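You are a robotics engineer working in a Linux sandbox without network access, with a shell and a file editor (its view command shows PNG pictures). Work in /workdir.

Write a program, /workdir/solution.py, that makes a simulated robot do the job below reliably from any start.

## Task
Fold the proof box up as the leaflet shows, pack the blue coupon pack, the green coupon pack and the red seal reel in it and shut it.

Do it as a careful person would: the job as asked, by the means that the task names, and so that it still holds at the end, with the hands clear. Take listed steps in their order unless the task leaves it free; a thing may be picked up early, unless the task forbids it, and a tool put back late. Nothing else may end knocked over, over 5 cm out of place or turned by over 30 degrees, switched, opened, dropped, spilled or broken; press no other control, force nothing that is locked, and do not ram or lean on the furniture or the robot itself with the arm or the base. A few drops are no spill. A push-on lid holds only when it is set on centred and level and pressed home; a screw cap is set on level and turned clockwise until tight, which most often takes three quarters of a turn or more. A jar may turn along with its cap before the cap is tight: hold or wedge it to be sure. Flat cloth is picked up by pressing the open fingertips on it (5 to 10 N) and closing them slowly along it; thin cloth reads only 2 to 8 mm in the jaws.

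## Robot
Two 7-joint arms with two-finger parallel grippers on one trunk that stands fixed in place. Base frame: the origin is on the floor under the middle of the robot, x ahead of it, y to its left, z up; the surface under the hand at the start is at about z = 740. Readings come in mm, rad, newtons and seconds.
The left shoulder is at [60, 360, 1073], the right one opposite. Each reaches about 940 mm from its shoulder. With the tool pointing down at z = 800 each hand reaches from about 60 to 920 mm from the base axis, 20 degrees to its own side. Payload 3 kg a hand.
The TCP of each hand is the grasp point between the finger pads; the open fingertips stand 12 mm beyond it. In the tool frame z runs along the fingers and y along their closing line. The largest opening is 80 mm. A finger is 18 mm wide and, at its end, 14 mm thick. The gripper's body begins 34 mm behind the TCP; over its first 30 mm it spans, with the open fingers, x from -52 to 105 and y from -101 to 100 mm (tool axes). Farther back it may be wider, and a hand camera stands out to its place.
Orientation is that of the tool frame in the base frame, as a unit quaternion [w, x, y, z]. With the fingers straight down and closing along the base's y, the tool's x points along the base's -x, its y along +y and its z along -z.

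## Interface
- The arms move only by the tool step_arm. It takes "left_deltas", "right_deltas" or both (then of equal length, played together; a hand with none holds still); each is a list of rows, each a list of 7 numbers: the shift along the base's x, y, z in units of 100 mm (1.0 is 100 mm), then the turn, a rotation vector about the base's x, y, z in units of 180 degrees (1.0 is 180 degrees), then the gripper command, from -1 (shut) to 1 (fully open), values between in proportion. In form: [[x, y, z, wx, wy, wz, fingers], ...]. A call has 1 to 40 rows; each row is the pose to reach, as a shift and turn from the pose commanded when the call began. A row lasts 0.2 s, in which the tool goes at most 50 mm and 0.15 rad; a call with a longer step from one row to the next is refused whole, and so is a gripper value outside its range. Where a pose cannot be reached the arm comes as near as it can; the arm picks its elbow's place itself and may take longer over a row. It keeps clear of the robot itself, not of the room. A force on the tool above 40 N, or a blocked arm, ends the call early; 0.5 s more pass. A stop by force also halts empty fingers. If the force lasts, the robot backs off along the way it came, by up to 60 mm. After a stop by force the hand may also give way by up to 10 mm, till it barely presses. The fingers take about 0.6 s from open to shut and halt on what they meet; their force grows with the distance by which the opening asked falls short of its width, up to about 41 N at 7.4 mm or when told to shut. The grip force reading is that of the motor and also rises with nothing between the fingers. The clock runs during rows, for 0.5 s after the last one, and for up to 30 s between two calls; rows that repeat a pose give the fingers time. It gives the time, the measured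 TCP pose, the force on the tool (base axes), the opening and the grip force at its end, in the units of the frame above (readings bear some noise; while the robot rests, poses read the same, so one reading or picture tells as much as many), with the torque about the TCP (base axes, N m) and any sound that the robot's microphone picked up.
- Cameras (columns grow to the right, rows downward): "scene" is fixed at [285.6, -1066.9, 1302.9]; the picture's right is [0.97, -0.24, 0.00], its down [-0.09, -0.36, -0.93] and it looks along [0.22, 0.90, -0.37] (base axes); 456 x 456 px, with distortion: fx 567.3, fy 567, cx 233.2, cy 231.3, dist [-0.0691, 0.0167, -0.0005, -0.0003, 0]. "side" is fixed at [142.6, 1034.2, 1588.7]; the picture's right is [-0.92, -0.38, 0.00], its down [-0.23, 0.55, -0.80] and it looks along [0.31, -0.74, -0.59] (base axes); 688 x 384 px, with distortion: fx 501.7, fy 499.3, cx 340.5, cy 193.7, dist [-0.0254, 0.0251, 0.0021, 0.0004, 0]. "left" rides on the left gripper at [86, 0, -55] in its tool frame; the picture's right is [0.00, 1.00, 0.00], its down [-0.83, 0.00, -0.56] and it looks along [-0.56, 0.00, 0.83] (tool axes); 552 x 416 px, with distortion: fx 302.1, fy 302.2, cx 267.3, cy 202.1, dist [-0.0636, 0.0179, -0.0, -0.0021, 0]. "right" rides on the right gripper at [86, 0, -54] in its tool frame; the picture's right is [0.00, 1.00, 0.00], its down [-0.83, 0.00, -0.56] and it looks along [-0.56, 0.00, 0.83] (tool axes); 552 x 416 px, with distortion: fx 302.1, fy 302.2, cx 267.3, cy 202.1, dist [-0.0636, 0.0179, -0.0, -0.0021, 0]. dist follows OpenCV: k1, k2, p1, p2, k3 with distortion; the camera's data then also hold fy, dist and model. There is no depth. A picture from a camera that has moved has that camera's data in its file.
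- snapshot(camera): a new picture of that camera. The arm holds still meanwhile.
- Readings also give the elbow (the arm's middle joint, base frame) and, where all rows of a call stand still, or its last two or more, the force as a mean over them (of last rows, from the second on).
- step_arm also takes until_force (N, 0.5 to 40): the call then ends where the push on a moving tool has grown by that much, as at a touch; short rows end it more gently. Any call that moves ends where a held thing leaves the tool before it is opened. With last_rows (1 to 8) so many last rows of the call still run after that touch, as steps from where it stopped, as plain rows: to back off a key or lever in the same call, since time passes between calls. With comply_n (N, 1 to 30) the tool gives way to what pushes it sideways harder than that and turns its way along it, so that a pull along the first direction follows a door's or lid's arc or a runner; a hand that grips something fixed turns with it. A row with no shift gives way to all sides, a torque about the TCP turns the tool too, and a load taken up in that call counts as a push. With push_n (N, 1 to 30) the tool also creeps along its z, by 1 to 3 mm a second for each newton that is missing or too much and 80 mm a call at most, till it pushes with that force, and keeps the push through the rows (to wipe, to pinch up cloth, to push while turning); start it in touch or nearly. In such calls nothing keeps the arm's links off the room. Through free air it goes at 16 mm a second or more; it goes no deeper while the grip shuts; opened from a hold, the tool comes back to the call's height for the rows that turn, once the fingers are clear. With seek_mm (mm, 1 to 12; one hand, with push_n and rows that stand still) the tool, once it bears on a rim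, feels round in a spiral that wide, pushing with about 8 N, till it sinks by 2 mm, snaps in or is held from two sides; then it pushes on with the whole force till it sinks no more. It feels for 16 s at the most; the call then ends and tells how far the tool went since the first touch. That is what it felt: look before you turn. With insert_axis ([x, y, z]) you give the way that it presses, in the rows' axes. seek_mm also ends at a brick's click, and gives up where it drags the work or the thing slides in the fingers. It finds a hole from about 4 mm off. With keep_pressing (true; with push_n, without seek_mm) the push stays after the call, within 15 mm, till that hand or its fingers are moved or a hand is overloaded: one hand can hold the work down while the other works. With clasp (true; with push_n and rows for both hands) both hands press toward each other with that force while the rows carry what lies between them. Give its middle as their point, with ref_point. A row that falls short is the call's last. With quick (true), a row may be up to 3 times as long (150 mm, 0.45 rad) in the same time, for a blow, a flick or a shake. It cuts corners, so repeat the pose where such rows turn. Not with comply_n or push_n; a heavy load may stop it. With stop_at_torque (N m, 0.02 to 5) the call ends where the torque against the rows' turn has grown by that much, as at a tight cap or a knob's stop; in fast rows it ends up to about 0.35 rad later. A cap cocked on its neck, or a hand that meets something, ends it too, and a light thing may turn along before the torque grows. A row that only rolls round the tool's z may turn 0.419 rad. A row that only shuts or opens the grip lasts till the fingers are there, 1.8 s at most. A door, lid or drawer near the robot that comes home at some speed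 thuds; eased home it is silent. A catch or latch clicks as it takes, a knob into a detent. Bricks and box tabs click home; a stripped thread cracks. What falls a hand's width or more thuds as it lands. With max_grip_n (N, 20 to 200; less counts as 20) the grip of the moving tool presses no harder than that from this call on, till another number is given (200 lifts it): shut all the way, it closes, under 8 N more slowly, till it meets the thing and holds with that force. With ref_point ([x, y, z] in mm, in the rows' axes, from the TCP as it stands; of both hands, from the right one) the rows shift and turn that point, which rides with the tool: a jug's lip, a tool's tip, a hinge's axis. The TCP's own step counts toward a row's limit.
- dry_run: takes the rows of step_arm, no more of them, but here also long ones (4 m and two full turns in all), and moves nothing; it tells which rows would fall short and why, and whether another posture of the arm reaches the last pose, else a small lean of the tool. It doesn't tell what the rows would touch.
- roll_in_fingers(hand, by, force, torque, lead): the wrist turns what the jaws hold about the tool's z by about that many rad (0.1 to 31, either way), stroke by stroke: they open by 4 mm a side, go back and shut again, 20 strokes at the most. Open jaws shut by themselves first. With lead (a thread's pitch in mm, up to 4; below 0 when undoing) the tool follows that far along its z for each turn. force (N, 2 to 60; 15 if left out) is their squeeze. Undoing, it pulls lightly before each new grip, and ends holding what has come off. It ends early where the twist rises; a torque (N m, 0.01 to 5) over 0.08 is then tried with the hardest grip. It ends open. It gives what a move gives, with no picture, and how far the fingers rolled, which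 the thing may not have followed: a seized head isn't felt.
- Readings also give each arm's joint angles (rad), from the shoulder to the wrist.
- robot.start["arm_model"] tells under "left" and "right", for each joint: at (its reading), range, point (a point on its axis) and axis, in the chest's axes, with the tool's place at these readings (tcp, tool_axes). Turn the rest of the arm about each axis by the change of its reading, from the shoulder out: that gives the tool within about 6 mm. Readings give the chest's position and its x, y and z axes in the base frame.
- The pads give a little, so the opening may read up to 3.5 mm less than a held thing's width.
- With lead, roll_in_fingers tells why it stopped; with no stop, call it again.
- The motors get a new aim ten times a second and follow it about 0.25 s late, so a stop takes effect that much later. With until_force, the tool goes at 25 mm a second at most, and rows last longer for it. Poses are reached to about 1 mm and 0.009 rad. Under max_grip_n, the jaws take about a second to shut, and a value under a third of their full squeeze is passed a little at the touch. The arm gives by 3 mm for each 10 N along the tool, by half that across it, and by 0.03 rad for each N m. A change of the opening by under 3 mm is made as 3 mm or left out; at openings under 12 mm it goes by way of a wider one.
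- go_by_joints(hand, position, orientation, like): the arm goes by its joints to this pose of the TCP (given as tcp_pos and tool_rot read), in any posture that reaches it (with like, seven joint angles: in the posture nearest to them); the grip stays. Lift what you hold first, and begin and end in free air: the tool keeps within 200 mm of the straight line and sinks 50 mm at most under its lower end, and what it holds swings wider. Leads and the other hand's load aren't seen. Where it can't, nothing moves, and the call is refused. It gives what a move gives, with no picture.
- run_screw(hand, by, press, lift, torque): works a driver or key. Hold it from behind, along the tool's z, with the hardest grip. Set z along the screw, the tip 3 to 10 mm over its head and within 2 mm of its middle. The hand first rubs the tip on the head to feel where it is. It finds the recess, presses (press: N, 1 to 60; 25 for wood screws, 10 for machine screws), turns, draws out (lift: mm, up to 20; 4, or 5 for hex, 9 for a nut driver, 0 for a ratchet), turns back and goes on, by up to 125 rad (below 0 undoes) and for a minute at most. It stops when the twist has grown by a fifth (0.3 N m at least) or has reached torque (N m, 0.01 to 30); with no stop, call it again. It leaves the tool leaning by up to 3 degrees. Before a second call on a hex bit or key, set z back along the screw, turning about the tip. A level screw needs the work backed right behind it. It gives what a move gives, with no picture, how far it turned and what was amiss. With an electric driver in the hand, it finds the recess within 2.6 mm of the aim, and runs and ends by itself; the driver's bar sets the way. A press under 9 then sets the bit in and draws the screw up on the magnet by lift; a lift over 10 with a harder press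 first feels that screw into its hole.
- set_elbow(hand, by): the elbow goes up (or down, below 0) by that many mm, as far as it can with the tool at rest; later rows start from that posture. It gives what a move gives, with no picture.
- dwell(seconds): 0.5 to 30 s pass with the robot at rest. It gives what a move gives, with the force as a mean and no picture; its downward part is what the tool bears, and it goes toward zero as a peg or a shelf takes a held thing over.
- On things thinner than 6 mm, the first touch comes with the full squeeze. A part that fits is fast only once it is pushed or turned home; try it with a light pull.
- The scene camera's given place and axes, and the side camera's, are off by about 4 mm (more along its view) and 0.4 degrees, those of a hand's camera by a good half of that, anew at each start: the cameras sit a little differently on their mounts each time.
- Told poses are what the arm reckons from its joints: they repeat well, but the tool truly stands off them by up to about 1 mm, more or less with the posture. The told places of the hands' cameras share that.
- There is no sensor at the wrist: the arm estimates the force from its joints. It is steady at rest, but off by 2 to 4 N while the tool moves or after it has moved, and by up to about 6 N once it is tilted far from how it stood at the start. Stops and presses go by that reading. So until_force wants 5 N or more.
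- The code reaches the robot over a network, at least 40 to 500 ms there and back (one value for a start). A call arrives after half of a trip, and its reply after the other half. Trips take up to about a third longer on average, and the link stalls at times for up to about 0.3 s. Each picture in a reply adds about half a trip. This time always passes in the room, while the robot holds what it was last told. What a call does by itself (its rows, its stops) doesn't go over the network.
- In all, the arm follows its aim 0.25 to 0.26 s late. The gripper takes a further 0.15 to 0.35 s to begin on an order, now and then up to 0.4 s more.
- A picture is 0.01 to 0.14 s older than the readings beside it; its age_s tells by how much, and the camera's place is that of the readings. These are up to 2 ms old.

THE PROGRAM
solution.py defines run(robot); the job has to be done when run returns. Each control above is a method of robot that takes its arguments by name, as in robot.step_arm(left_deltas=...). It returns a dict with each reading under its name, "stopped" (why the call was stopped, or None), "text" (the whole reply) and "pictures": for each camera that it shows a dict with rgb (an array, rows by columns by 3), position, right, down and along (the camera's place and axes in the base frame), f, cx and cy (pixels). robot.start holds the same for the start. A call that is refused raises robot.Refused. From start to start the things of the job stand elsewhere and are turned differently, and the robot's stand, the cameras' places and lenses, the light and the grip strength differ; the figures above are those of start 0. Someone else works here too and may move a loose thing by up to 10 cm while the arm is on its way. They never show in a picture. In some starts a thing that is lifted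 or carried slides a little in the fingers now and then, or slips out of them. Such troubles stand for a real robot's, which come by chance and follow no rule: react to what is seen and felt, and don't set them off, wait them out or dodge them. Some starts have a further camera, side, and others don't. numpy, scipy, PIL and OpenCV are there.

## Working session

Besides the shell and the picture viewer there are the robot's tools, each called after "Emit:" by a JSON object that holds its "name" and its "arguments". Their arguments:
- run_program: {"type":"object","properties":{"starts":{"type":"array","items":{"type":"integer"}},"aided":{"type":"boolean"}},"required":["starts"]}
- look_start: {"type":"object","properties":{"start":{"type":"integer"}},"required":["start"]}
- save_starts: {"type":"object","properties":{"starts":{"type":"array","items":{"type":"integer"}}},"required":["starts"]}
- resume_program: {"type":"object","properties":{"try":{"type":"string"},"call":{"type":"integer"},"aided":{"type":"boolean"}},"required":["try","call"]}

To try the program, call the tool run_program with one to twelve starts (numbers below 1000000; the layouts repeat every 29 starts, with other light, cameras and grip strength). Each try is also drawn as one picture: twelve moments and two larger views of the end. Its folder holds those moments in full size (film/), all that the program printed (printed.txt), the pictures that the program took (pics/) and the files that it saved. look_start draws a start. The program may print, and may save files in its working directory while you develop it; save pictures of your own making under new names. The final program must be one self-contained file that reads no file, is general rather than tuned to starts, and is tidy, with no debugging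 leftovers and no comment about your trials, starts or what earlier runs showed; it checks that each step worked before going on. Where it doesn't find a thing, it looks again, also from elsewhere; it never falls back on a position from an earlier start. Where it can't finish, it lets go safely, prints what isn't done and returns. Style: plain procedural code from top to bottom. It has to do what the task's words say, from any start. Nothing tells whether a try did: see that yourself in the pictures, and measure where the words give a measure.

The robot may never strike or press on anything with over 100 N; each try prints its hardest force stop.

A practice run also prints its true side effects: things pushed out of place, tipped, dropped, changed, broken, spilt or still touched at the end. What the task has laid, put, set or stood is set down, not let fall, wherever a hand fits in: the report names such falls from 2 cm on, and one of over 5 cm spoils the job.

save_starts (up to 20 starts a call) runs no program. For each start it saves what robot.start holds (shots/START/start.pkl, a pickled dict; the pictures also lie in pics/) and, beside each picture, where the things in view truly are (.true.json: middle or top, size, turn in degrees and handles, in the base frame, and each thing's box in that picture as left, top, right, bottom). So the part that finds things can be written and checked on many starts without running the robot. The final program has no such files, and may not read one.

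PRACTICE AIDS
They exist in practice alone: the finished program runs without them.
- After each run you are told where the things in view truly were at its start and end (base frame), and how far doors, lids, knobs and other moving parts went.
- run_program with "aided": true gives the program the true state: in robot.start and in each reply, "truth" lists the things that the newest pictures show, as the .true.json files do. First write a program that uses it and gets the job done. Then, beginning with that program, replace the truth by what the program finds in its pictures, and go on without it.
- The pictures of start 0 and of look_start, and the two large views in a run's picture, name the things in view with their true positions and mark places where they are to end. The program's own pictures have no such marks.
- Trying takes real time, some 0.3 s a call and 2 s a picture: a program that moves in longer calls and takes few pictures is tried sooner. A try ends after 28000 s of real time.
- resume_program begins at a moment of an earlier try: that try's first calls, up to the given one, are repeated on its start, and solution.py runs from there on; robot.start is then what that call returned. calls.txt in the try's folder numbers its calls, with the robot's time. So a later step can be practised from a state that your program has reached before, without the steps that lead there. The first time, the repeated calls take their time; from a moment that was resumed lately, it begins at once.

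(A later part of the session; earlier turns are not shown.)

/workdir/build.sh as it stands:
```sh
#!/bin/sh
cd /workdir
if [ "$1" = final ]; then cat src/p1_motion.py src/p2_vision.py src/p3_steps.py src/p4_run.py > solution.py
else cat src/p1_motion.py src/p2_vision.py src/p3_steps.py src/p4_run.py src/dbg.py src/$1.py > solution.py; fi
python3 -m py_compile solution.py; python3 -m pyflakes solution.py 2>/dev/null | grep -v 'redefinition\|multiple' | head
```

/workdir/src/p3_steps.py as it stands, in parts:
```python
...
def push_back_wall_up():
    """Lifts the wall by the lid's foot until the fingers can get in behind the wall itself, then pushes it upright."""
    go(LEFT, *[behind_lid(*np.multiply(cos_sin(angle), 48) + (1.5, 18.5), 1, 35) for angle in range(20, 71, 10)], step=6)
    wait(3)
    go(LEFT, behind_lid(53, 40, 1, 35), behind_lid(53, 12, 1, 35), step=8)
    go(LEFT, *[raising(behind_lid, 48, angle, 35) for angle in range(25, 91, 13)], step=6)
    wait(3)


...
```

```bash
cd /workdir && grep -v 'pack:\|sight' runs/124_start119/dbg.txt | cut -c1-220 
```

```text
  #232 back_wall_seen 35 true 35 47.0
  235 L1240 l bw 45.3 lid 73.9 lf None ears 95.3 95.0 tilt 2 fwY [-89.4   1. ] flaphinge None L [105.  64.] [ 3.  -1.3] R [-73.   62.2] [-1.9 20.7]
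  238 L1242 l bw 27.2 lid 57.0 lf None ears 95.3 95.0 tilt 0 fwY [-89.4   1. ] flaphinge None L [139.7  11.7] [-0.2  1.4] R [-72.2  62.4] [-0.5 23.5]
  240 L1243 l bw 81.8 lid 42.6 lf None ears 95.3 95.0 tilt 1 fwY [-89.4   1. ] flaphinge None L [88.8 38.4] [ 5.6 -1.4] R [-73.1  62.3] [-2.1 23. ]
  #251 go_by_joints left 
#253 fold_back_wall: [ 567.3 -120.5   -0.7] err [-0.3  1.1  0.3] | bw=1 lid=6 | TRUE fw=89 iw=89 ls=89 lid=5 rbe=95 rfe=90 rs=89 wt=90
  #286 go_by_joints right 
#288 fold_wing/fold_lengthwise: [ 569.2 -120.7   -0.5] err [-0.1  1.5  0.2] | bw=1 lid=6 nw=90 | TRUE llw=89
#317 fold_wing/fold_lengthwise: [ 568.4 -120.3   -0.4] err [-0.4  1.4  0.4] | bw=0 lid=7 nw=90 fw=90 | TRUE rlw=90
#346 fold_flap: [ 569.6 -120.7   -0.4] err [-0.1  1.2  0.2] | bw=0 lid=7 flap=68 nw=89 fw=90 | TRUE lf=68
  430 L1293 l bw 34.8 lid 38.7 lf 68.5 ears None None tilt 0 fwY [-88.   1.] flaphinge [171. 185.] L [168.5 171.5] [ 1.4 -1.6] R [-71.4  62.5] [ 1.3 22.2]
  #432 back_wall_seen 35 true 34.8 38.7
  434 L1293 l bw 41.0 lid 44.3 lf None ears 95.1 94.9 tilt 0 fwY [-88.   1.] flaphinge None L [131.8  34.7] [ 1.7 -0.2] R [-71.6  62.4] [ 1.5 21.8]
  436 L1240 l bw 62.1 lid 42.5 lf None ears 95.1 94.9 tilt 0 fwY [-88.   1.] flaphinge None L [104.3  63.8] [1.9 1.8] R [-71.6  62.4] [ 1.3 21.4]
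  439 L1242 l bw 38.6 lid 37.9 lf None ears 95.1 94.9 tilt 0 fwY [-88.   1.] flaphinge None L [139.5  11.9] [ 0.6 -0.7] R [-71.7  62.4] [ 1.3 21.3]
  441 L1243 l bw 85.5 lid 26.7 lf None ears 95.1 94.9 tilt 1 fwY [-88.   1.] flaphinge None L [88.8 38.1] [ 3.6 -1.3] R [-72.1  62.1] [ 0.4 21.8]
  444 L1297 l bw 89.7 lid 48.3 lf 68.4 ears 95.1 94.8 tilt 0 fwY [-88.   1.] flaphinge [-36. 159.] L [37.  95.1] [1.9 1.2] R [-71.8  62.1] [ 1.7 21.7]
  446 L1299 r bw 89.5 lid 48.8 lf 68.4 ears 95.1 94.8 tilt 0 fwY [-88.   1.] flaphinge [-36. 158.] L [37.  94.9] [1.9 1.3] R [-71.4  69.8] [ 0.9 -2.5]
  448 L1300 r bw 88.9 lid 49.3 lf 68.4 ears 95.1 94.8 tilt 0 fwY [-88.   1.] flaphinge [-36. 158.] L [36.8 94.9] [2.4 0.5] R [-145.4   90.9] [ 1.3 -1.3]
  450 L1301 l bw 87.7 lid 70.4 lf 68.4 ears 95.1 94.8 tilt 0 fwY [-88.   1.] flaphinge [-64. 110.] L [28.8 74.2] [0.  0.3] R [-144.9   90.4] [ 1.5 -1.4]
  452 L1306 l bw 89.4 lid 72.4 lf 68.4 ears 95.1 94.8 tilt 0 fwY [-88.   1.] flaphinge [-69. 100.] L [26.6 70.3] [0.6 1. ] R [-144.7   90.5] [ 1.3 -1.3]
  454 L1307 r bw 86.3 lid 76.8 lf 82.8 ears 94.1 94.1 tilt 0 fwY [-88.   1.] flaphinge [-68.  97.] L [26.6 69.8] [1.2 0.9] R [-78.   76.5] [-0.9  0.6]
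  456 L1308 l bw 86.0 lid 79.9 lf 85.3 ears 89.3 89.3 tilt 0 fwY [-84.   1.] flaphinge [-66.  89.] L [25.7 67.4] [0.6 1.6] R [-74.9  65.9] [-1.8 -0.5]
  458 L1309 l bw 90.5 lid 75.1 lf 91.1 ears 90.1 90.1 tilt 0 fwY [-84.   1.] flaphinge [-69.  90.] L [22.  67.5] [ 8.  19.9] R [-76.1  65.7] [-5.   0.5]
  460 L1314 r bw 90.5 lid 75.1 lf 92.3 ears 90.1 90.1 tilt 0 fwY [-84.   1.] flaphinge [-69.  90.] L [22.  67.5] [ 7.7 19.6] R [-75.6  65.6] [-6.9  0.1]
  462 L1314 r bw 90.5 lid 75.1 lf 93.8 ears 90.1 90.1 tilt 0 fwY [-84.   1.] flaphinge [-69.  90.] L [22.1 67.5] [ 7.8 19.6] R [-74.8  65.5] [-9.1  0. ]
  #463 [940] shut/tuck_flap/traced stopped in row 2 (left hand): the force on the tool passed its limit at 40 N (the readings are from  ('r', [570.0, -207.0, 808.0], [1.9, 0.7, -0.6])
  464 L1314 r bw 86.5 lid 83.5 lf 91.2 ears 89.3 89.3 tilt 0 fwY [-83.   1.] flaphinge [-68.  78.] L [22.9 63.5] [ 1.1 -0.5] R [-71.2  64.4] [ 0.7 -0.6]
shut: stopped in row 2 (left hand): the force on the tool passed its limit at 40 N (the readings are from after the stop); the commanded pose is now the measured one
  TROUBLE 464 [('shut', 1326), ('tuck_flap', 1314), ('go', 176), ('traced', 1588), ('move', 171)]
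  #472 go_by_joints left 
#474 persist: [ 573.8 -116.6   -0.7] err [0.2 1.  0.3] | bw=87 lid=84 flap=91 nw=89 fw=94 | TRUE bw=86 lid=83 lf=91 rbe=89
  476 L1323 l bw 86.5 lid 83.4 lf 91.2 ears 89.3 89.3 tilt 0 fwY [-87.4   1. ] flaphinge [-72.4  78. ] L [107.  169.6] [0.1 0. ] R [-135.    90.8] [ 0.8 -2.9]
  478 L1327 l bw 89.8 lid 89.1 lf 90.8 ears 90.0 90.0 tilt 0 fwY None flaphinge [-79.4  53. ] L [23.5 54.5] [0.7 3.1] R [-229.8  150. ] [ 1.7 -2.7]
  481 L1329 l bw 87.1 lid 90.2 lf 88.8 ears None 89.4 tilt 0 fwY [-90.4   1. ] flaphinge [-77.4  57. ] L [-84.6  61.4] [ 0.7 -0.5] R [-230.4  150.3] [ 1.5 -3. ]
  483 L1330 l bw 87.4 lid 92.7 lf 86.9 ears None 89.4 tilt 0 fwY [-90.4   1. ] flaphinge [-78.4  49. ] L [-85.1  51.1] [ 3.5 11.4] R [-230.1  150.5] [ 1.4 -2.9]
  486 L1332 l bw 87.3 lid 92.7 lf 86.9 ears None 89.4 tilt 0 fwY [-90.4   1. ] flaphinge [-78.4  49. ] L [-84.6  61.7] [ 0.  -0.2] R [-230.2  150.3] [ 1.4 -2.7]
  #489 go_by_joints left 
#491 shut: [ 572.6 -119.5   -0.8] err [-0.6  0.9  0. ] | bw=87 lid=89 flap=69 nw=89 fw=95 | TRUE lid=93 lf=87
RESULT None
```

```bash
cd /workdir && sed -i 's/raising(behind_lid, 48, angle, 35) for angle in range(25, 91, 13)/raising(behind_lid, 48, angle, 35) for angle in np.linspace(25, 93, 6)/' src/p3_steps.py && ./build.sh t2 && cat dev/sum.sh
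```

```text
#!/bin/sh
# summary of troubles in a run
for d in /workdir/runs/$1_*; do echo "== $(basename $d) $(tail -1 $d/dbg.txt | cut -c1-80)"; grep "thud\|limit\|out of reach\|^[a-z ]*: [a-z]" $d/dbg.txt | grep -v "^stock" | sed 's/(the readings are from//; s/the commanded pose is now the measured.*//; s/the force on the tool passed its//' | cut -c1-150; grep "^#" $d/dbg.txt | grep -v "pack\|persist\|slide\|stock\|calib" | awk '{print $2}' | sed 's,/.*,,; s/://' | uniq -c | awk '($1>1 && $2!~/side|wing/) || $1>2 {print "   repeated:",$0}'; done
```

Emit:
{"name": "run_program", "arguments": {"starts": [128,129,130,131,132,133,134,135,136,137,138,139], "aided": true}}

```text
start 128: the program ran to its end; ended at 750 s after 449 calls; force stops 0; side effects: none; picture: runs/125_start128/film.png
truly, at the start (base frame, mm): proof box middle [548.0, -133.0, 741.0], turned 24.0 degrees; blue coupon pack middle [536.0, 328.0, 750.0], turned 10.0 degrees; proof box inside top [547.0, -132.0, 743.0], turned 24.0 degrees; green coupon pack middle [809.0, 259.0, 750.0], turned 40.0 degrees; red seal reel middle [561.0, -519.0, 751.0], turned -153.0 degrees; proof box left front ear middle [488.0, -283.0, 741.0], turned to -0.0 degrees (shut 90.0, open 0.0); proof box left side middle [442.0, -180.0, 741.0], turned to 0.0 degrees (shut 90.0, open 0.0); proof box front wall middle [593.0, -234.0, 741.0], turned to -0.0 degrees (shut 90.0, open 0.0); proof box right lid wing middle [555.0, 110.0, 741.0], turned to 0.0 degrees (shut 90.0, open 0.0); proof box wall top middle [604.0, -259.0, 741.0], turned to -0.0 degrees (shut 90.0, open 0.0); proof box inner wall middle [615.0, -284.0, 741.0], turned to -0.0 degrees (shut 90.0, open 0.0); proof box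 left back ear middle [397.0, -79.0, 741.0], turned to 0.0 degrees (shut 90.0, open 0.0); proof box right back ear middle [609.0, 14.0, 741.0], turned to 0.0 degrees (shut 90.0, open 0.0); proof box back wall middle [503.0, -32.0, 741.0], turned to -0.0 degrees (shut 90.0, open 0.0); proof box lid flap middle [419.0, 157.0, 741.0], turned to 0.0 degrees (shut 90.0, open 0.0); proof box lid middle [460.0, 65.0, 741.0], turned to -0.0 degrees (shut 90.0, open 0.0)
truly, at the end (base frame, mm): proof box middle [563.0, -118.0, 741.0], turned 2.0 degrees; blue coupon pack middle [577.0, -75.0, 753.0], turned 2.0 degrees; proof box inside top [563.0, -117.0, 743.0], turned 2.0 degrees; red seal reel middle [509.0, -140.0, 754.0], turned -154.0 degrees; proof box wall top middle [565.0, -202.0, 790.0], turned to 89.8 degrees (shut 90.0, open 0.0); proof box lid middle [563.0, -111.0, 790.0], turned to 92.6 degrees (shut 90.0, open 0.0); proof box lid flap middle [565.0, -194.0, 770.0], turned to 87.0 degrees (shut 90.0, open 0.0); proof box inner wall middle [565.0, -198.0, 766.0], turned to 89.3 degrees (shut 90.0, open 0.0); proof box front wall middle [566.0, -205.0, 766.0], turned to 89.4 degrees (shut 90.0, open 0.0); proof box right front ear middle [628.0, -200.0, 766.0], turned to 89.6 degrees (shut 90.0, open 0.0); proof box right lid wing middle [651.0, -112.0, 771.0], turned to 88.8 degrees (shut 90.0, open 0.0); proof box left front ear middle [503.0, -203.0, 766.0], turned to 89.6 degrees (shut 90.0, open 0.0); proof box right side middle [655.0, -116.0, 766.0], turned to 89.2 degrees (shut 90.0, open 0.0); proof box left lid wing middle [476.0, -117.0, 771.0], turned to 88.3 degrees (shut 90.0, open 0.0); proof box left side middle [471.0, -121.0, 766.0], turned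 to 89.2 degrees (shut 90.0, open 0.0); proof box back wall middle [561.0, -31.0, 766.0], turned to 87.3 degrees (shut 90.0, open 0.0)
truly, parts that move: proof box left front ear turns from 90 (shut) to 0 (open) degrees: -0 at the start, -25.7 to 146.2 on the way, 89.6 at the end; proof box left side turns from 90 (shut) to 0 (open) degrees: 0 at the start, 0 to 145.3 on the way, 89.2 at the end; proof box front wall turns from 90 (shut) to 0 (open) degrees: -0 at the start, -0 to 91.1 on the way, 89.4 at the end; proof box right lid wing turns from 90 (shut) to 0 (open) degrees: 0 at the start, 0 to 151.9 on the way, 88.8 at the end; proof box wall top turns from 90 (shut) to 0 (open) degrees: -0 at the start, -0 to 98 on the way, 89.8 at the end; proof box inner wall turns from 90 (shut) to 0 (open) degrees: -0 at the start, -0 to 107.1 on the way, 89.3 at the end; proof box left back ear turns from 90 (shut) to 0 (open) degrees: 0 at the start, -25.7 to 160.5 on the way, 89.4 at the end; proof box right back ear turns from 90 (shut) to 0 (open) degrees: 0 at the start, -23.2 to 160 on the way, 89.4 at the end
RESULT None

start 129: the program ran to its end; ended at 875 s after 478 calls; force stops 0; side effects: none; picture: runs/125_start129/film.png
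truly, at the start (base frame, mm): proof box middle [529.0, 58.0, 741.0], turned -32.0 degrees; blue coupon pack middle [503.0, 405.0, 750.0], turned -140.0 degrees; proof box inside top [530.0, 59.0, 743.0], turned -32.0 degrees; green coupon pack middle [720.0, 444.0, 750.0], turned 40.0 degrees; red seal reel middle [553.0, -216.0, 751.0], turned 156.0 degrees; proof box right front ear middle [566.0, -99.0, 741.0], turned to -0.0 degrees (shut 90.0, open 0.0); proof box wall top middle [455.0, -59.0, 741.0], turned to -0.0 degrees (shut 90.0, open 0.0); proof box front wall middle [469.0, -36.0, 741.0], turned to -0.0 degrees (shut 90.0, open 0.0); proof box inner wall middle [440.0, -82.0, 741.0], turned to 0.0 degrees (shut 90.0, open 0.0); proof box right side middle [626.0, -4.0, 741.0], turned to 0.0 degrees (shut 90.0, open 0.0); proof box left front ear middle [371.0, 25.0, 741.0], turned to -0.0 degrees (shut 90.0, open 0.0); proof box left lid wing middle [557.0, 300.0, 741.0], turned to 0.0 degrees (shut 90.0, open 0.0); proof box left side middle [431.0, 120.0, 741.0], turned to 0.0 degrees (shut 90.0, open 0.0); proof box right back ear middle [685.0, 89.0, 741.0], turned to 0.0 degrees (shut 90.0, open 0.0); leaflet middle [860.0, -69.0, 873.0], turned -93.0 degrees; proof box back wall middle [588.0, 151.0, 741.0], turned to -0.0 degrees (shut 90.0, open 0.0)
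truly, at the end (base frame, mm): proof box middle [511.0, -126.0, 741.0], turned -2.0 degrees; blue coupon pack middle [526.0, -83.0, 753.0], turned 178.0 degrees; proof box inside top [511.0, -124.0, 743.0], turned -2.0 degrees; red seal reel middle [456.0, -142.0, 754.0], turned 155.0 degrees; proof box wall top middle [508.0, -210.0, 790.0], turned to 89.8 degrees (shut 90.0, open 0.0); proof box lid middle [511.0, -119.0, 789.0], turned to 92.7 degrees (shut 90.0, open 0.0); proof box lid flap middle [508.0, -201.0, 770.0], turned to 86.9 degrees (shut 90.0, open 0.0); proof box inner wall middle [508.0, -206.0, 766.0], turned to 89.3 degrees (shut 90.0, open 0.0); proof box front wall middle [508.0, -213.0, 766.0], turned to 89.4 degrees (shut 90.0, open 0.0); proof box right front ear middle [570.0, -212.0, 766.0], turned to 89.6 degrees (shut 90.0, open 0.0); proof box right lid wing middle [598.0, -125.0, 771.0], turned to 89.3 degrees (shut 90.0, open 0.0); proof box right side middle [603.0, -129.0, 766.0], turned to 89.2 degrees (shut 90.0, open 0.0); proof box left front ear middle [445.0, -207.0, 766.0], turned to 89.6 degrees (shut 90.0, open 0.0); proof box left lid wing middle [423.0, -119.0, 771.0], turned to 87.7 degrees (shut 90.0, open 0.0); proof box left side middle [419.0, -123.0, 766.0], turned to 89.2 degrees (shut 90.0, open 0.0); proof box back wall middle [514.0, -39.0, 766.0], turned to 87.3 degrees (shut 90.0, open 0.0)
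truly, parts that move: proof box right front ear turns from 90 (shut) to 0 (open) degrees: -0 at the start, -26.9 to 143.4 on the way, 89.6 at the end; proof box wall top turns from 90 (shut) to 0 (open) degrees: -0 at the start, -0 to 97.5 on the way, 89.8 at the end; proof box front wall turns from 90 (shut) to 0 (open) degrees: -0 at the start, -0 to 91.5 on the way, 89.4 at the end; proof box inner wall turns from 90 (shut) to 0 (open) degrees: 0 at the start, 0 to 109 on the way, 89.3 at the end; proof box right side turns from 90 (shut) to 0 (open) degrees: 0 at the start, 0 to 145.8 on the way, 89.2 at the end; proof box left front ear turns from 90 (shut) to 0 (open) degrees: -0 at the start, -20.4 to 143.2 on the way, 89.6 at the end; proof box left lid wing turns from 90 (shut) to 0 (open) degrees: 0 at the start, 0 to 148.6 on the way, 87.7 at the end; proof box left side turns from 90 (shut) to 0 (open) degrees: 0 at the start, 0 to 143.4 on the way, 89.2 at the end
RESULT None

start 130: the program ran to its end; ended at 578 s after 314 calls; force stops 2, the hardest at 40 N; side effects: none; picture: runs/125_start130/film.png
truly, at the start (base frame, mm): proof box middle [497.0, -33.0, 741.0], turned -29.0 degrees; blue coupon pack middle [480.0, 397.0, 750.0], turned 120.0 degrees; proof box inside top [498.0, -31.0, 743.0], turned -29.0 degrees; green coupon pack middle [646.0, 411.0, 750.0], turned -151.0 degrees; red seal reel middle [464.0, -294.0, 751.0], turned -19.0 degrees; proof box right side middle [598.0, -89.0, 741.0], turned to 0.0 degrees (shut 90.0, open 0.0); proof box right front ear middle [543.0, -187.0, 741.0], turned to -0.0 degrees (shut 90.0, open 0.0); proof box right back ear middle [652.0, 7.0, 741.0], turned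 to 0.0 degrees (shut 90.0, open 0.0); proof box front wall middle [443.0, -130.0, 741.0], turned to -0.0 degrees (shut 90.0, open 0.0); proof box wall top middle [430.0, -153.0, 741.0], turned to -0.0 degrees (shut 90.0, open 0.0); proof box inner wall middle [417.0, -177.0, 741.0], turned to 0.0 degrees (shut 90.0, open 0.0); proof box back wall middle [551.0, 64.0, 741.0], turned to -0.0 degrees (shut 90.0, open 0.0); proof box right lid wing middle [697.0, 107.0, 741.0], turned to 0.0 degrees (shut 90.0, open 0.0); proof box lid flap middle [652.0, 244.0, 741.0], turned to 0.0 degrees (shut 90.0, open 0.0); proof box left lid wing middle [512.0, 210.0, 741.0], turned to 0.0 degrees (shut 90.0, open 0.0); proof box left side middle [396.0, 24.0, 741.0], turned to 0.0 degrees (shut 90.0, open 0.0)
truly, at the end (base frame, mm): proof box middle [513.0, -118.0, 742.0], turned -1.0 degrees; blue coupon pack middle [480.0, 397.0, 750.0], turned 120.0 degrees; proof box inside top [513.0, -116.0, 743.0], turned -1.0 degrees; green coupon pack middle [646.0, 411.0, 750.0], turned -151.0 degrees; red seal reel middle [464.0, -396.0, 751.0], turned -22.0 degrees; proof box inner wall middle [511.0, -259.0, 781.0], turned to 19.3 degrees (shut 90.0, open 0.0); proof box right front ear middle [576.0, -206.0, 767.0], turned to 81.6 degrees (shut 90.0, open 0.0); proof box left front ear middle [447.0, -204.0, 768.0], turned to 82.1 degrees (shut 90.0, open 0.0); proof box right side middle [606.0, -119.0, 766.0], turned to 86.9 degrees (shut 90.0, open 0.0); proof box lid middle [516.0, 98.0, 741.0], turned to 0.2 degrees (shut 90.0, open 0.0); proof box left side middle [420.0, -117.0, 766.0], turned to 85.2 degrees (shut 90.0, open 0.0); proof box front wall middle [512.0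, -228.0, 747.0], turned to 12.5 degrees (shut 90.0, open 0.0); proof box wall top middle [511.0, -253.0, 755.0], turned to 48.5 degrees (shut 90.0, open 0.0); proof box right back ear middle [580.0, -38.0, 767.0], turned to 94.2 degrees (shut 90.0, open 0.0); proof box left back ear middle [448.0, -36.0, 768.0], turned to 94.2 degrees (shut 90.0, open 0.0); proof box lid flap middle [518.0, 199.0, 742.0], turned to 0.2 degrees (shut 90.0, open 0.0)
truly, parts that move: proof box right side turns from 90 (shut) to 0 (open) degrees: 0 at the start, 0 to 146.5 on the way, 86.9 at the end; proof box right front ear turns from 90 (shut) to 0 (open) degrees: -0 at the start, -27.9 to 142.8 on the way, 81.6 at the end; proof box right back ear turns from 90 (shut) to 0 (open) degrees: 0 at the start, -27.9 to 161.7 on the way, 94.2 at the end; proof box front wall turns from 90 (shut) to 0 (open) degrees: -0 at the start, -0 to 91.7 on the way, 12.5 at the end; proof box wall top turns from 90 (shut) to 0 (open) degrees: -0 at the start, -0 to 97.1 on the way, 48.5 at the end; proof box inner wall turns from 90 (shut) to 0 (open) degrees: 0 at the start, 0 to 41.7 on the way, 19.3 at the end; proof box back wall turns from 90 (shut) to 0 (open) degrees: -0 at the start, -0.5 to 0.5 on the way, -0.2 at the end; proof box right lid wing turns from 90 (shut) to 0 (open) degrees: 0 at the start, 0 to 0.2 on the way, 0.2 at the end
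RESULT the front wall is not latched; the box is not folded, packed or shut

start 131: the program ran to its end; ended at 822 s after 497 calls; force stops 2, the hardest at 40 N; side effects: none; picture: runs/125_start131/film.png
truly, at the start (base frame, mm): proof box middle [541.0, -58.0, 741.0], turned 2.0 degrees; blue coupon pack middle [508.0, 329.0, 750.0], turned -37.0 degrees; proof box inside top [541.0, -57.0, 743.0], turned 2.0 degrees; green coupon pack middle [732.0, 298.0, 750.0], turned 72.0 degrees; red seal reel middle [470.0, -321.0, 751.0], turned -50.0 degrees; proof box wall top middle [547.0, -196.0, 741.0], turned to -0.0 degrees (shut 90.0, open 0.0); proof box inner wall middle [548.0, -223.0, 741.0], turned to 0.0 degrees (shut 90.0, open 0.0); proof box front wall middle [546.0, -169.0, 741.0], turned to -0.0 degrees (shut 90.0, open 0.0); proof box lid flap middle [527.0, 259.0, 741.0], turned to 0.0 degrees (shut 90.0, open 0.0); proof box right front ear middle [661.0, -166.0, 741.0], turned to -0.0 degrees (shut 90.0, open 0.0); proof box lid middle [532.0, 158.0, 741.0], turned to 0.0 degrees (shut 90.0, open 0.0); proof box left front ear middle [430.0, -176.0, 741.0], turned to -0.0 degrees (shut 90.0, open 0.0); proof box right lid wing middle [637.0, 166.0, 741.0], turned to 0.0 degrees (shut 90.0, open 0.0); proof box right side middle [656.0, -53.0, 741.0], turned to 0.0 degrees (shut 90.0, open 0.0); proof box left lid wing middle [426.0, 156.0, 741.0], turned to 0.0 degrees (shut 90.0, open 0.0); proof box left side middle [425.0, -63.0, 741.0], turned to 0.0 degrees (shut 90.0, open 0.0)
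truly, at the end (base frame, mm): proof box middle [571.0, -118.0, 741.0], turned 0.0 degrees; blue coupon pack middle [587.0, -75.0, 753.0], turned 0.0 degrees; proof box inside top [571.0, -116.0, 743.0], turned 0.0 degrees; green coupon pack middle [600.0, -146.0, 753.0], turned 179.0 degrees; red seal reel middle [519.0, -137.0, 754.0], turned -52.0 degrees; proof box wall top middle [571.0, -201.0, 790.0], turned to 88.1 degrees (shut 90.0, open 0.0); proof box lid middle [571.0, -113.0, 790.0], turned to 90.4 degrees (shut 90.0, open 0.0); proof box lid flap middle [571.0, -194.0, 770.0], turned to 89.7 degrees (shut 90.0, open 0.0); proof box inner wall middle [571.0, -198.0, 766.0], turned to 91.1 degrees (shut 90.0, open 0.0); proof box front wall middle [571.0, -205.0, 766.0], turned to 89.4 degrees (shut 90.0, open 0.0); proof box right front ear middle [633.0, -202.0, 766.0], turned to 89.6 degrees (shut 90.0, open 0.0); proof box right lid wing middle [658.0, -116.0, 771.0], turned to 88.8 degrees (shut 90.0, open 0.0); proof box left front ear middle [508.0, -201.0, 766.0], turned to 89.6 degrees (shut 90.0, open 0.0); proof box right side middle [663.0, -118.0, 766.0], turned to 89.1 degrees (shut 90.0, open 0.0); proof box left lid wing middle [483.0, -115.0, 771.0], turned to 88.6 degrees (shut 90.0, open 0.0); proof box left side middle [479.0, -118.0, 766.0], turned to 89.1 degrees (shut 90.0, open 0.0)
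truly, parts that move: proof box wall top turns from 90 (shut) to 0 (open) degrees: -0 at the start, -0 to 97.2 on the way, 88.1 at the end; proof box inner wall turns from 90 (shut) to 0 (open) degrees: 0 at the start, 0 to 107.5 on the way, 91.1 at the end; proof box front wall turns from 90 (shut) to 0 (open) degrees: -0 at the start, -0 to 91.6 on the way, 89.4 at the end; proof box lid flap turns from 90 (shut) to 0 (open) degrees: 0 at the start, 0 to 119.9 on the way, 89.7 at the end; proof box right front ear turns from 90 (shut) to 0 (open) degrees: -0 at the start, -23.5 to 145.5 on the way, 89.6 at the end; proof box lid turns from 90 (shut) to 0 (open) degrees: 0 at the start, -0.5 to 90.4 on the way, 90.4 at the end; proof box left front ear turns from 90 (shut) to 0 (open) degrees: -0 at the start, -23.3 to 143 on the way, 89.6 at the end; proof box right lid wing turns from 90 (shut) to 0 (open) degrees: 0 at the start, 0 to 151.6 on the way, 88.8 at the end
RESULT None

start 132: the program ran to its end; ended at 815 s after 470 calls; force stops 0; side effects: none; picture: runs/125_start132/film.png
truly, at the start (base frame, mm): proof box middle [607.0, -224.0, 741.0], turned -13.0 degrees; blue coupon pack middle [688.0, 258.0, 750.0], turned 54.0 degrees; proof box inside top [608.0, -222.0, 743.0], turned -13.0 degrees; green coupon pack middle [484.0, 260.0, 750.0], turned 62.0 degrees; red seal reel middle [408.0, -412.0, 751.0], turned -37.0 degrees; proof box lid flap middle [678.0, 86.0, 741.0], turned to 0.0 degrees (shut 90.0, open 0.0); proof box left lid wing middle [553.0, 14.0, 741.0], turned to 0.0 degrees (shut 90.0, open 0.0); proof box left front ear middle [470.0, -308.0, 741.0], turned to -0.0 degrees (shut 90.0, open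 0.0); proof box lid middle [656.0, -13.0, 741.0], turned to 0.0 degrees (shut 90.0, open 0.0); proof box wall top middle [577.0, -358.0, 741.0], turned to -0.0 degrees (shut 90.0, open 0.0); proof box inner wall middle [571.0, -385.0, 741.0], turned to 0.0 degrees (shut 90.0, open 0.0); proof box front wall middle [583.0, -332.0, 741.0], turned to -0.0 degrees (shut 90.0, open 0.0); proof box left side middle [495.0, -198.0, 741.0], turned to 0.0 degrees (shut 90.0, open 0.0); proof box left back ear middle [519.0, -91.0, 741.0], turned to 0.0 degrees (shut 90.0, open 0.0); proof box right lid wing middle [759.0, -33.0, 741.0], turned to 0.0 degrees (shut 90.0, open 0.0); proof box back wall middle [632.0, -116.0, 741.0], turned to -0.0 degrees (shut 90.0, open 0.0)
truly, at the end (base frame, mm): proof box middle [509.0, -111.0, 741.0], turned -1.0 degrees; blue coupon pack middle [527.0, -70.0, 753.0], turned -1.0 degrees; proof box inside top [509.0, -109.0, 743.0], turned -1.0 degrees; green coupon pack middle [535.0, -140.0, 753.0], turned -1.0 degrees; red seal reel middle [456.0, -131.0, 754.0], turned -37.0 degrees; proof box wall top middle [508.0, -195.0, 790.0], turned to 89.0 degrees (shut 90.0, open 0.0); proof box lid middle [509.0, -104.0, 789.0], turned to 92.7 degrees (shut 90.0, open 0.0); proof box lid flap middle [508.0, -186.0, 770.0], turned to 86.9 degrees (shut 90.0, open 0.0); proof box inner wall middle [508.0, -191.0, 766.0], turned to 90.1 degrees (shut 90.0, open 0.0); proof box front wall middle [508.0, -198.0, 766.0], turned to 89.4 degrees (shut 90.0, open 0.0); proof box right front ear middle [571.0, -195.0, 766.0], turned to 89.6 degrees (shut 90.0, open 0.0); proof box right lid wing middle [597.0, -108.0, 771.0], turned to 88.6 degrees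 (shut 90.0, open 0.0); proof box left front ear middle [446.0, -194.0, 766.0], turned to 89.6 degrees (shut 90.0, open 0.0); proof box right side middle [601.0, -112.0, 766.0], turned to 89.2 degrees (shut 90.0, open 0.0); proof box left lid wing middle [422.0, -106.0, 771.0], turned to 88.3 degrees (shut 90.0, open 0.0); proof box left side middle [417.0, -110.0, 766.0], turned to 89.2 degrees (shut 90.0, open 0.0)
truly, parts that move: proof box lid flap turns from 90 (shut) to 0 (open) degrees: 0 at the start, 0 to 119.3 on the way, 86.9 at the end; proof box left lid wing turns from 90 (shut) to 0 (open) degrees: 0 at the start, 0 to 151.2 on the way, 88.3 at the end; proof box left front ear turns from 90 (shut) to 0 (open) degrees: -0 at the start, -25.9 to 141.7 on the way, 89.6 at the end; proof box lid turns from 90 (shut) to 0 (open) degrees: 0 at the start, -0.2 to 92.7 on the way, 92.7 at the end; proof box wall top turns from 90 (shut) to 0 (open) degrees: -0 at the start, -0 to 97.5 on the way, 89 at the end; proof box inner wall turns from 90 (shut) to 0 (open) degrees: 0 at the start, 0 to 109.1 on the way, 90.1 at the end; proof box front wall turns from 90 (shut) to 0 (open) degrees: -0 at the start, -0 to 92 on the way, 89.4 at the end; proof box left side turns from 90 (shut) to 0 (open) degrees: 0 at the start, 0 to 145.4 on the way, 89.2 at the end
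RESULT None

start 133: the program ran to its end; ended at 851 s after 466 calls; force stops 0; side effects: none; picture: runs/125_start133/film.png
truly, at the start (base frame, mm): proof box middle [546.0, -35.0, 741.0], turned 39.0 degrees; blue coupon pack middle [479.0, 384.0, 750.0], turned -60.0 degrees; proof box inside top [545.0, -34.0, 743.0], turned 39.0 degrees; green coupon pack middle [701.0, 464.0, 750.0], turned 48.0 degrees; red seal reel middle [600.0, -279.0, 751.0], turned 174.0 degrees; proof box left front ear middle [526.0, -195.0, 741.0], turned to -0.0 degrees (shut 90.0, open 0.0); proof box left side middle [456.0, -108.0, 741.0], turned to 0.0 degrees (shut 90.0, open 0.0); proof box front wall middle [615.0, -122.0, 741.0], turned to -0.0 degrees (shut 90.0, open 0.0); proof box right lid wing middle [491.0, 202.0, 741.0], turned to 0.0 degrees (shut 90.0, open 0.0); proof box wall top middle [633.0, -143.0, 741.0], turned to -0.0 degrees (shut 90.0, open 0.0); proof box inner wall middle [649.0, -164.0, 741.0], turned to -0.0 degrees (shut 90.0, open 0.0); proof box right back ear middle [567.0, 123.0, 741.0], turned to 0.0 degrees (shut 90.0, open 0.0); proof box left back ear middle [387.0, -22.0, 741.0], turned to 0.0 degrees (shut 90.0, open 0.0); proof box back wall middle [476.0, 51.0, 741.0], turned to -0.0 degrees (shut 90.0, open 0.0); proof box lid middle [410.0, 133.0, 741.0], turned to -0.0 degrees (shut 90.0, open 0.0); proof box right front ear middle [706.0, -51.0, 741.0], turned to -0.0 degrees (shut 90.0, open 0.0)
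truly, at the end (base frame, mm): proof box middle [571.0, -114.0, 741.0], turned 0.0 degrees; blue coupon pack middle [588.0, -71.0, 753.0], turned 1.0 degrees; proof box inside top [571.0, -113.0, 743.0], turned 0.0 degrees; green coupon pack middle [601.0, -143.0, 753.0], turned 1.0 degrees; red seal reel middle [522.0, -133.0, 754.0], turned 174.0 degrees; proof box wall top middle [572.0, -198.0, 790.0], turned to 89.2 degrees (shut 90.0, open 0.0); proof box lid middle [571.0, -107.0, 790.0], turned to 92.6 degrees (shut 90.0, open 0.0); proof box lid flap middle [572.0, -189.0, 770.0], turned to 87.0 degrees (shut 90.0, open 0.0); proof box inner wall middle [572.0, -194.0, 766.0], turned to 90.0 degrees (shut 90.0, open 0.0); proof box front wall middle [572.0, -201.0, 766.0], turned to 89.4 degrees (shut 90.0, open 0.0); proof box right front ear middle [635.0, -197.0, 766.0], turned to 89.6 degrees (shut 90.0, open 0.0); proof box right lid wing middle [659.0, -110.0, 771.0], turned to 89.0 degrees (shut 90.0, open 0.0); proof box left front ear middle [509.0, -198.0, 766.0], turned to 89.6 degrees (shut 90.0, open 0.0); proof box right side middle [663.0, -114.0, 766.0], turned to 89.2 degrees (shut 90.0, open 0.0); proof box left lid wing middle [484.0, -111.0, 771.0], turned to 88.7 degrees (shut 90.0, open 0.0); proof box left side middle [480.0, -115.0, 766.0], turned to 89.2 degrees (shut 90.0, open 0.0)
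truly, parts that move: proof box left front ear turns from 90 (shut) to 0 (open) degrees: -0 at the start, -27.9 to 144.3 on the way, 89.6 at the end; proof box left side turns from 90 (shut) to 0 (open) degrees: 0 at the start, 0 to 146.1 on the way, 89.2 at the end; proof box front wall turns from 90 (shut) to 0 (open) degrees: -0 at the start, -0 to 91.1 on the way, 89.4 at the end; proof box right lid wing turns from 90 (shut) to 0 (open) degrees: 0 at the start, 0 to 151.7 on the way, 89 at the end; proof box wall top turns from 90 (shut) to 0 (open) degrees: -0 at the start, -0.1 to 97.8 on the way, 89.2 at the end; proof box inner wall turns from 90 (shut) to 0 (open) degrees: -0 at the start, -0 to 108.2 on the way, 90 at the end; proof box right back ear turns from 90 (shut) to 0 (open) degrees: 0 at the start, -22.8 to 162.5 on the way, 89.4 at the end; proof box left back ear turns from 90 (shut) to 0 (open) degrees: 0 at the start, -27.8 to 163.2 on the way, 89.4 at the end
RESULT None

start 134: the program ran to its end; ended at 793 s after 453 calls; force stops 0; side effects: none; picture: runs/125_start134/film.png
truly, at the start (base frame, mm): proof box middle [629.0, -156.0, 741.0], turned -7.0 degrees; blue coupon pack middle [672.0, 329.0, 750.0], turned -96.0 degrees; proof box inside top [629.0, -155.0, 743.0], turned -7.0 degrees; green coupon pack middle [772.0, 292.0, 750.0], turned -128.0 degrees; red seal reel middle [764.0, -362.0, 751.0], turned -142.0 degrees; proof box left lid wing middle [552.0, 75.0, 741.0], turned to 0.0 degrees (shut 90.0, open 0.0); proof box left front ear middle [500.0, -253.0, 741.0], turned to -0.0 degrees (shut 90.0, open 0.0); proof box lid flap middle [669.0, 158.0, 741.0], turned to 0.0 degrees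 (shut 90.0, open 0.0); proof box left side middle [514.0, -141.0, 741.0], turned to 0.0 degrees (shut 90.0, open 0.0); proof box front wall middle [615.0, -266.0, 741.0], turned to -0.0 degrees (shut 90.0, open 0.0); proof box wall top middle [611.0, -293.0, 741.0], turned to -0.0 degrees (shut 90.0, open 0.0); proof box lid middle [657.0, 58.0, 741.0], turned to 0.0 degrees (shut 90.0, open 0.0); proof box inner wall middle [608.0, -320.0, 741.0], turned to 0.0 degrees (shut 90.0, open 0.0); proof box left back ear middle [528.0, -32.0, 741.0], turned to 0.0 degrees (shut 90.0, open 0.0); proof box right front ear middle [729.0, -283.0, 741.0], turned to -0.0 degrees (shut 90.0, open 0.0); proof box back wall middle [643.0, -46.0, 741.0], turned to -0.0 degrees (shut 90.0, open 0.0)
truly, at the end (base frame, mm): proof box middle [578.0, -111.0, 741.0], turned 0.0 degrees; blue coupon pack middle [597.0, -68.0, 753.0], turned 0.0 degrees; proof box inside top [578.0, -109.0, 743.0], turned 0.0 degrees; green coupon pack middle [606.0, -138.0, 753.0], turned 180.0 degrees; red seal reel middle [525.0, -129.0, 754.0], turned -143.0 degrees; proof box wall top middle [577.0, -194.0, 790.0], turned to 88.9 degrees (shut 90.0, open 0.0); proof box lid middle [578.0, -104.0, 789.0], turned to 92.6 degrees (shut 90.0, open 0.0); proof box lid flap middle [577.0, -186.0, 770.0], turned to 86.9 degrees (shut 90.0, open 0.0); proof box inner wall middle [577.0, -191.0, 766.0], turned to 90.3 degrees (shut 90.0, open 0.0); proof box front wall middle [577.0, -198.0, 766.0], turned to 89.4 degrees (shut 90.0, open 0.0); proof box right front ear middle [640.0, -195.0, 766.0], turned to 89.6 degrees (shut 90.0, open 0.0); proof box right lid wing middle [665.0, -108.0, 771.0],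 turned to 89.1 degrees (shut 90.0, open 0.0); proof box left front ear middle [515.0, -194.0, 766.0], turned to 89.6 degrees (shut 90.0, open 0.0); proof box right side middle [670.0, -112.0, 766.0], turned to 89.2 degrees (shut 90.0, open 0.0); proof box left lid wing middle [491.0, -106.0, 771.0], turned to 88.6 degrees (shut 90.0, open 0.0); proof box left side middle [486.0, -110.0, 766.0], turned to 89.2 degrees (shut 90.0, open 0.0)
truly, parts that move: proof box left lid wing turns from 90 (shut) to 0 (open) degrees: 0 at the start, 0 to 151.4 on the way, 88.6 at the end; proof box left front ear turns from 90 (shut) to 0 (open) degrees: -0 at the start, -24.9 to 143.6 on the way, 89.6 at the end; proof box lid flap turns from 90 (shut) to 0 (open) degrees: 0 at the start, 0 to 117.4 on the way, 86.9 at the end; proof box left side turns from 90 (shut) to 0 (open) degrees: 0 at the start, 0 to 145.1 on the way, 89.2 at the end; proof box front wall turns from 90 (shut) to 0 (open) degrees: -0 at the start, -0 to 91.4 on the way, 89.4 at the end; proof box wall top turns from 90 (shut) to 0 (open) degrees: -0 at the start, -0 to 97.1 on the way, 88.9 at the end; proof box lid turns from 90 (shut) to 0 (open) degrees: 0 at the start, -0.2 to 92.6 on the way, 92.6 at the end; proof box inner wall turns from 90 (shut) to 0 (open) degrees: 0 at the start, 0 to 108.3 on the way, 90.3 at the end
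RESULT None

start 135: the program ran to its end; ended at 812 s after 490 calls; force stops 1, the hardest at 40 N; side effects: none; picture: runs/125_start135/film.png
truly, at the start (base frame, mm): proof box middle [505.0, -220.0, 741.0], turned -15.0 degrees; blue coupon pack middle [445.0, 232.0, 750.0], turned -139.0 degrees; proof box inside top [505.0, -218.0, 743.0], turned -15.0 degrees; green coupon pack middle [603.0, 237.0, 750.0], turned -89.0 degrees; red seal reel middle [636.0, -512.0, 751.0], turned -44.0 degrees; proof box lid flap middle [589.0, 86.0, 741.0], turned to 0.0 degrees (shut 90.0, open 0.0); proof box left lid wing middle [461.0, 20.0, 741.0], turned to 0.0 degrees (shut 90.0, open 0.0); proof box lid middle [562.0, -11.0, 741.0], turned to 0.0 degrees (shut 90.0, open 0.0); proof box front wall middle [475.0, -327.0, 741.0], turned to -0.0 degrees (shut 90.0, open 0.0); proof box wall top middle [468.0, -353.0, 741.0], turned to -0.0 degrees (shut 90.0, open 0.0); proof box inner wall middle [461.0, -379.0, 741.0], turned to 0.0 degrees (shut 90.0, open 0.0); proof box left front ear middle [363.0, -297.0, 741.0], turned to -0.0 degrees (shut 90.0, open 0.0); proof box left side middle [393.0, -189.0, 741.0], turned to 0.0 degrees (shut 90.0, open 0.0); proof box right lid wing middle [665.0, -37.0, 741.0], turned to 0.0 degrees (shut 90.0, open 0.0); proof box right front ear middle [586.0, -359.0, 741.0], turned to -0.0 degrees (shut 90.0, open 0.0); proof box right side middle [616.0, -251.0, 741.0], turned to 0.0 degrees (shut 90.0, open 0.0)
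truly, at the end (base frame, mm): proof box middle [503.0, -108.0, 741.0], turned -1.0 degrees; blue coupon pack middle [517.0, -65.0, 753.0], turned 179.0 degrees; proof box inside top [503.0, -106.0, 743.0], turned -1.0 degrees; green coupon pack middle [529.0, -136.0, 753.0], turned 0.0 degrees; red seal reel middle [452.0, -127.0, 754.0], turned -45.0 degrees; proof box wall top middle [502.0, -192.0, 790.0], turned to 89.4 degrees (shut 90.0, open 0.0); proof box lid middle [503.0, -101.0, 788.0], turned to 93.4 degrees (shut 90.0, open 0.0); proof box lid flap middle [502.0, -183.0, 768.0], turned to 86.3 degrees (shut 90.0, open 0.0); proof box inner wall middle [502.0, -188.0, 766.0], turned to 89.7 degrees (shut 90.0, open 0.0); proof box front wall middle [502.0, -195.0, 766.0], turned to 89.4 degrees (shut 90.0, open 0.0); proof box right front ear middle [564.0, -192.0, 766.0], turned to 89.6 degrees (shut 90.0, open 0.0); proof box right lid wing middle [590.0, -105.0, 770.0], turned to 88.9 degrees (shut 90.0, open 0.0); proof box left front ear middle [439.0, -191.0, 766.0], turned to 89.6 degrees (shut 90.0, open 0.0); proof box right side middle [595.0, -109.0, 766.0], turned to 89.4 degrees (shut 90.0, open 0.0); proof box left lid wing middle [416.0, -103.0, 770.0], turned to 88.7 degrees (shut 90.0, open 0.0); proof box left side middle [411.0, -107.0, 766.0], turned to 89.4 degrees (shut 90.0, open 0.0)
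truly, parts that move: proof box lid flap turns from 90 (shut) to 0 (open) degrees: 0 at the start, 0 to 123.5 on the way, 86.3 at the end; proof box left lid wing turns from 90 (shut) to 0 (open) degrees: 0 at the start, 0 to 151.5 on the way, 88.7 at the end; proof box lid turns from 90 (shut) to 0 (open) degrees: 0 at the start, -0.1 to 93.4 on the way, 93.4 at the end; proof box front wall turns from 90 (shut) to 0 (open) degrees: -0 at the start, -0 to 92.1 on the way, 89.4 at the end; proof box wall top turns from 90 (shut) to 0 (open) degrees: -0 at the start, -0 to 97.3 on the way, 89.4 at the end; proof box inner wall turns from 90 (shut) to 0 (open) degrees: 0 at the start, 0 to 108.5 on the way, 89.7 at the end; proof box left front ear turns from 90 (shut) to 0 (open) degrees: -0 at the start, -17.4 to 143 on the way, 89.6 at the end; proof box left side turns from 90 (shut) to 0 (open) degrees: 0 at the start, 0 to 142.3 on the way, 89.4 at the end
RESULT None

start 136: the program ran to its end; ended at 878 s after 531 calls; force stops 0; side effects: none; picture: runs/125_start136/film.png
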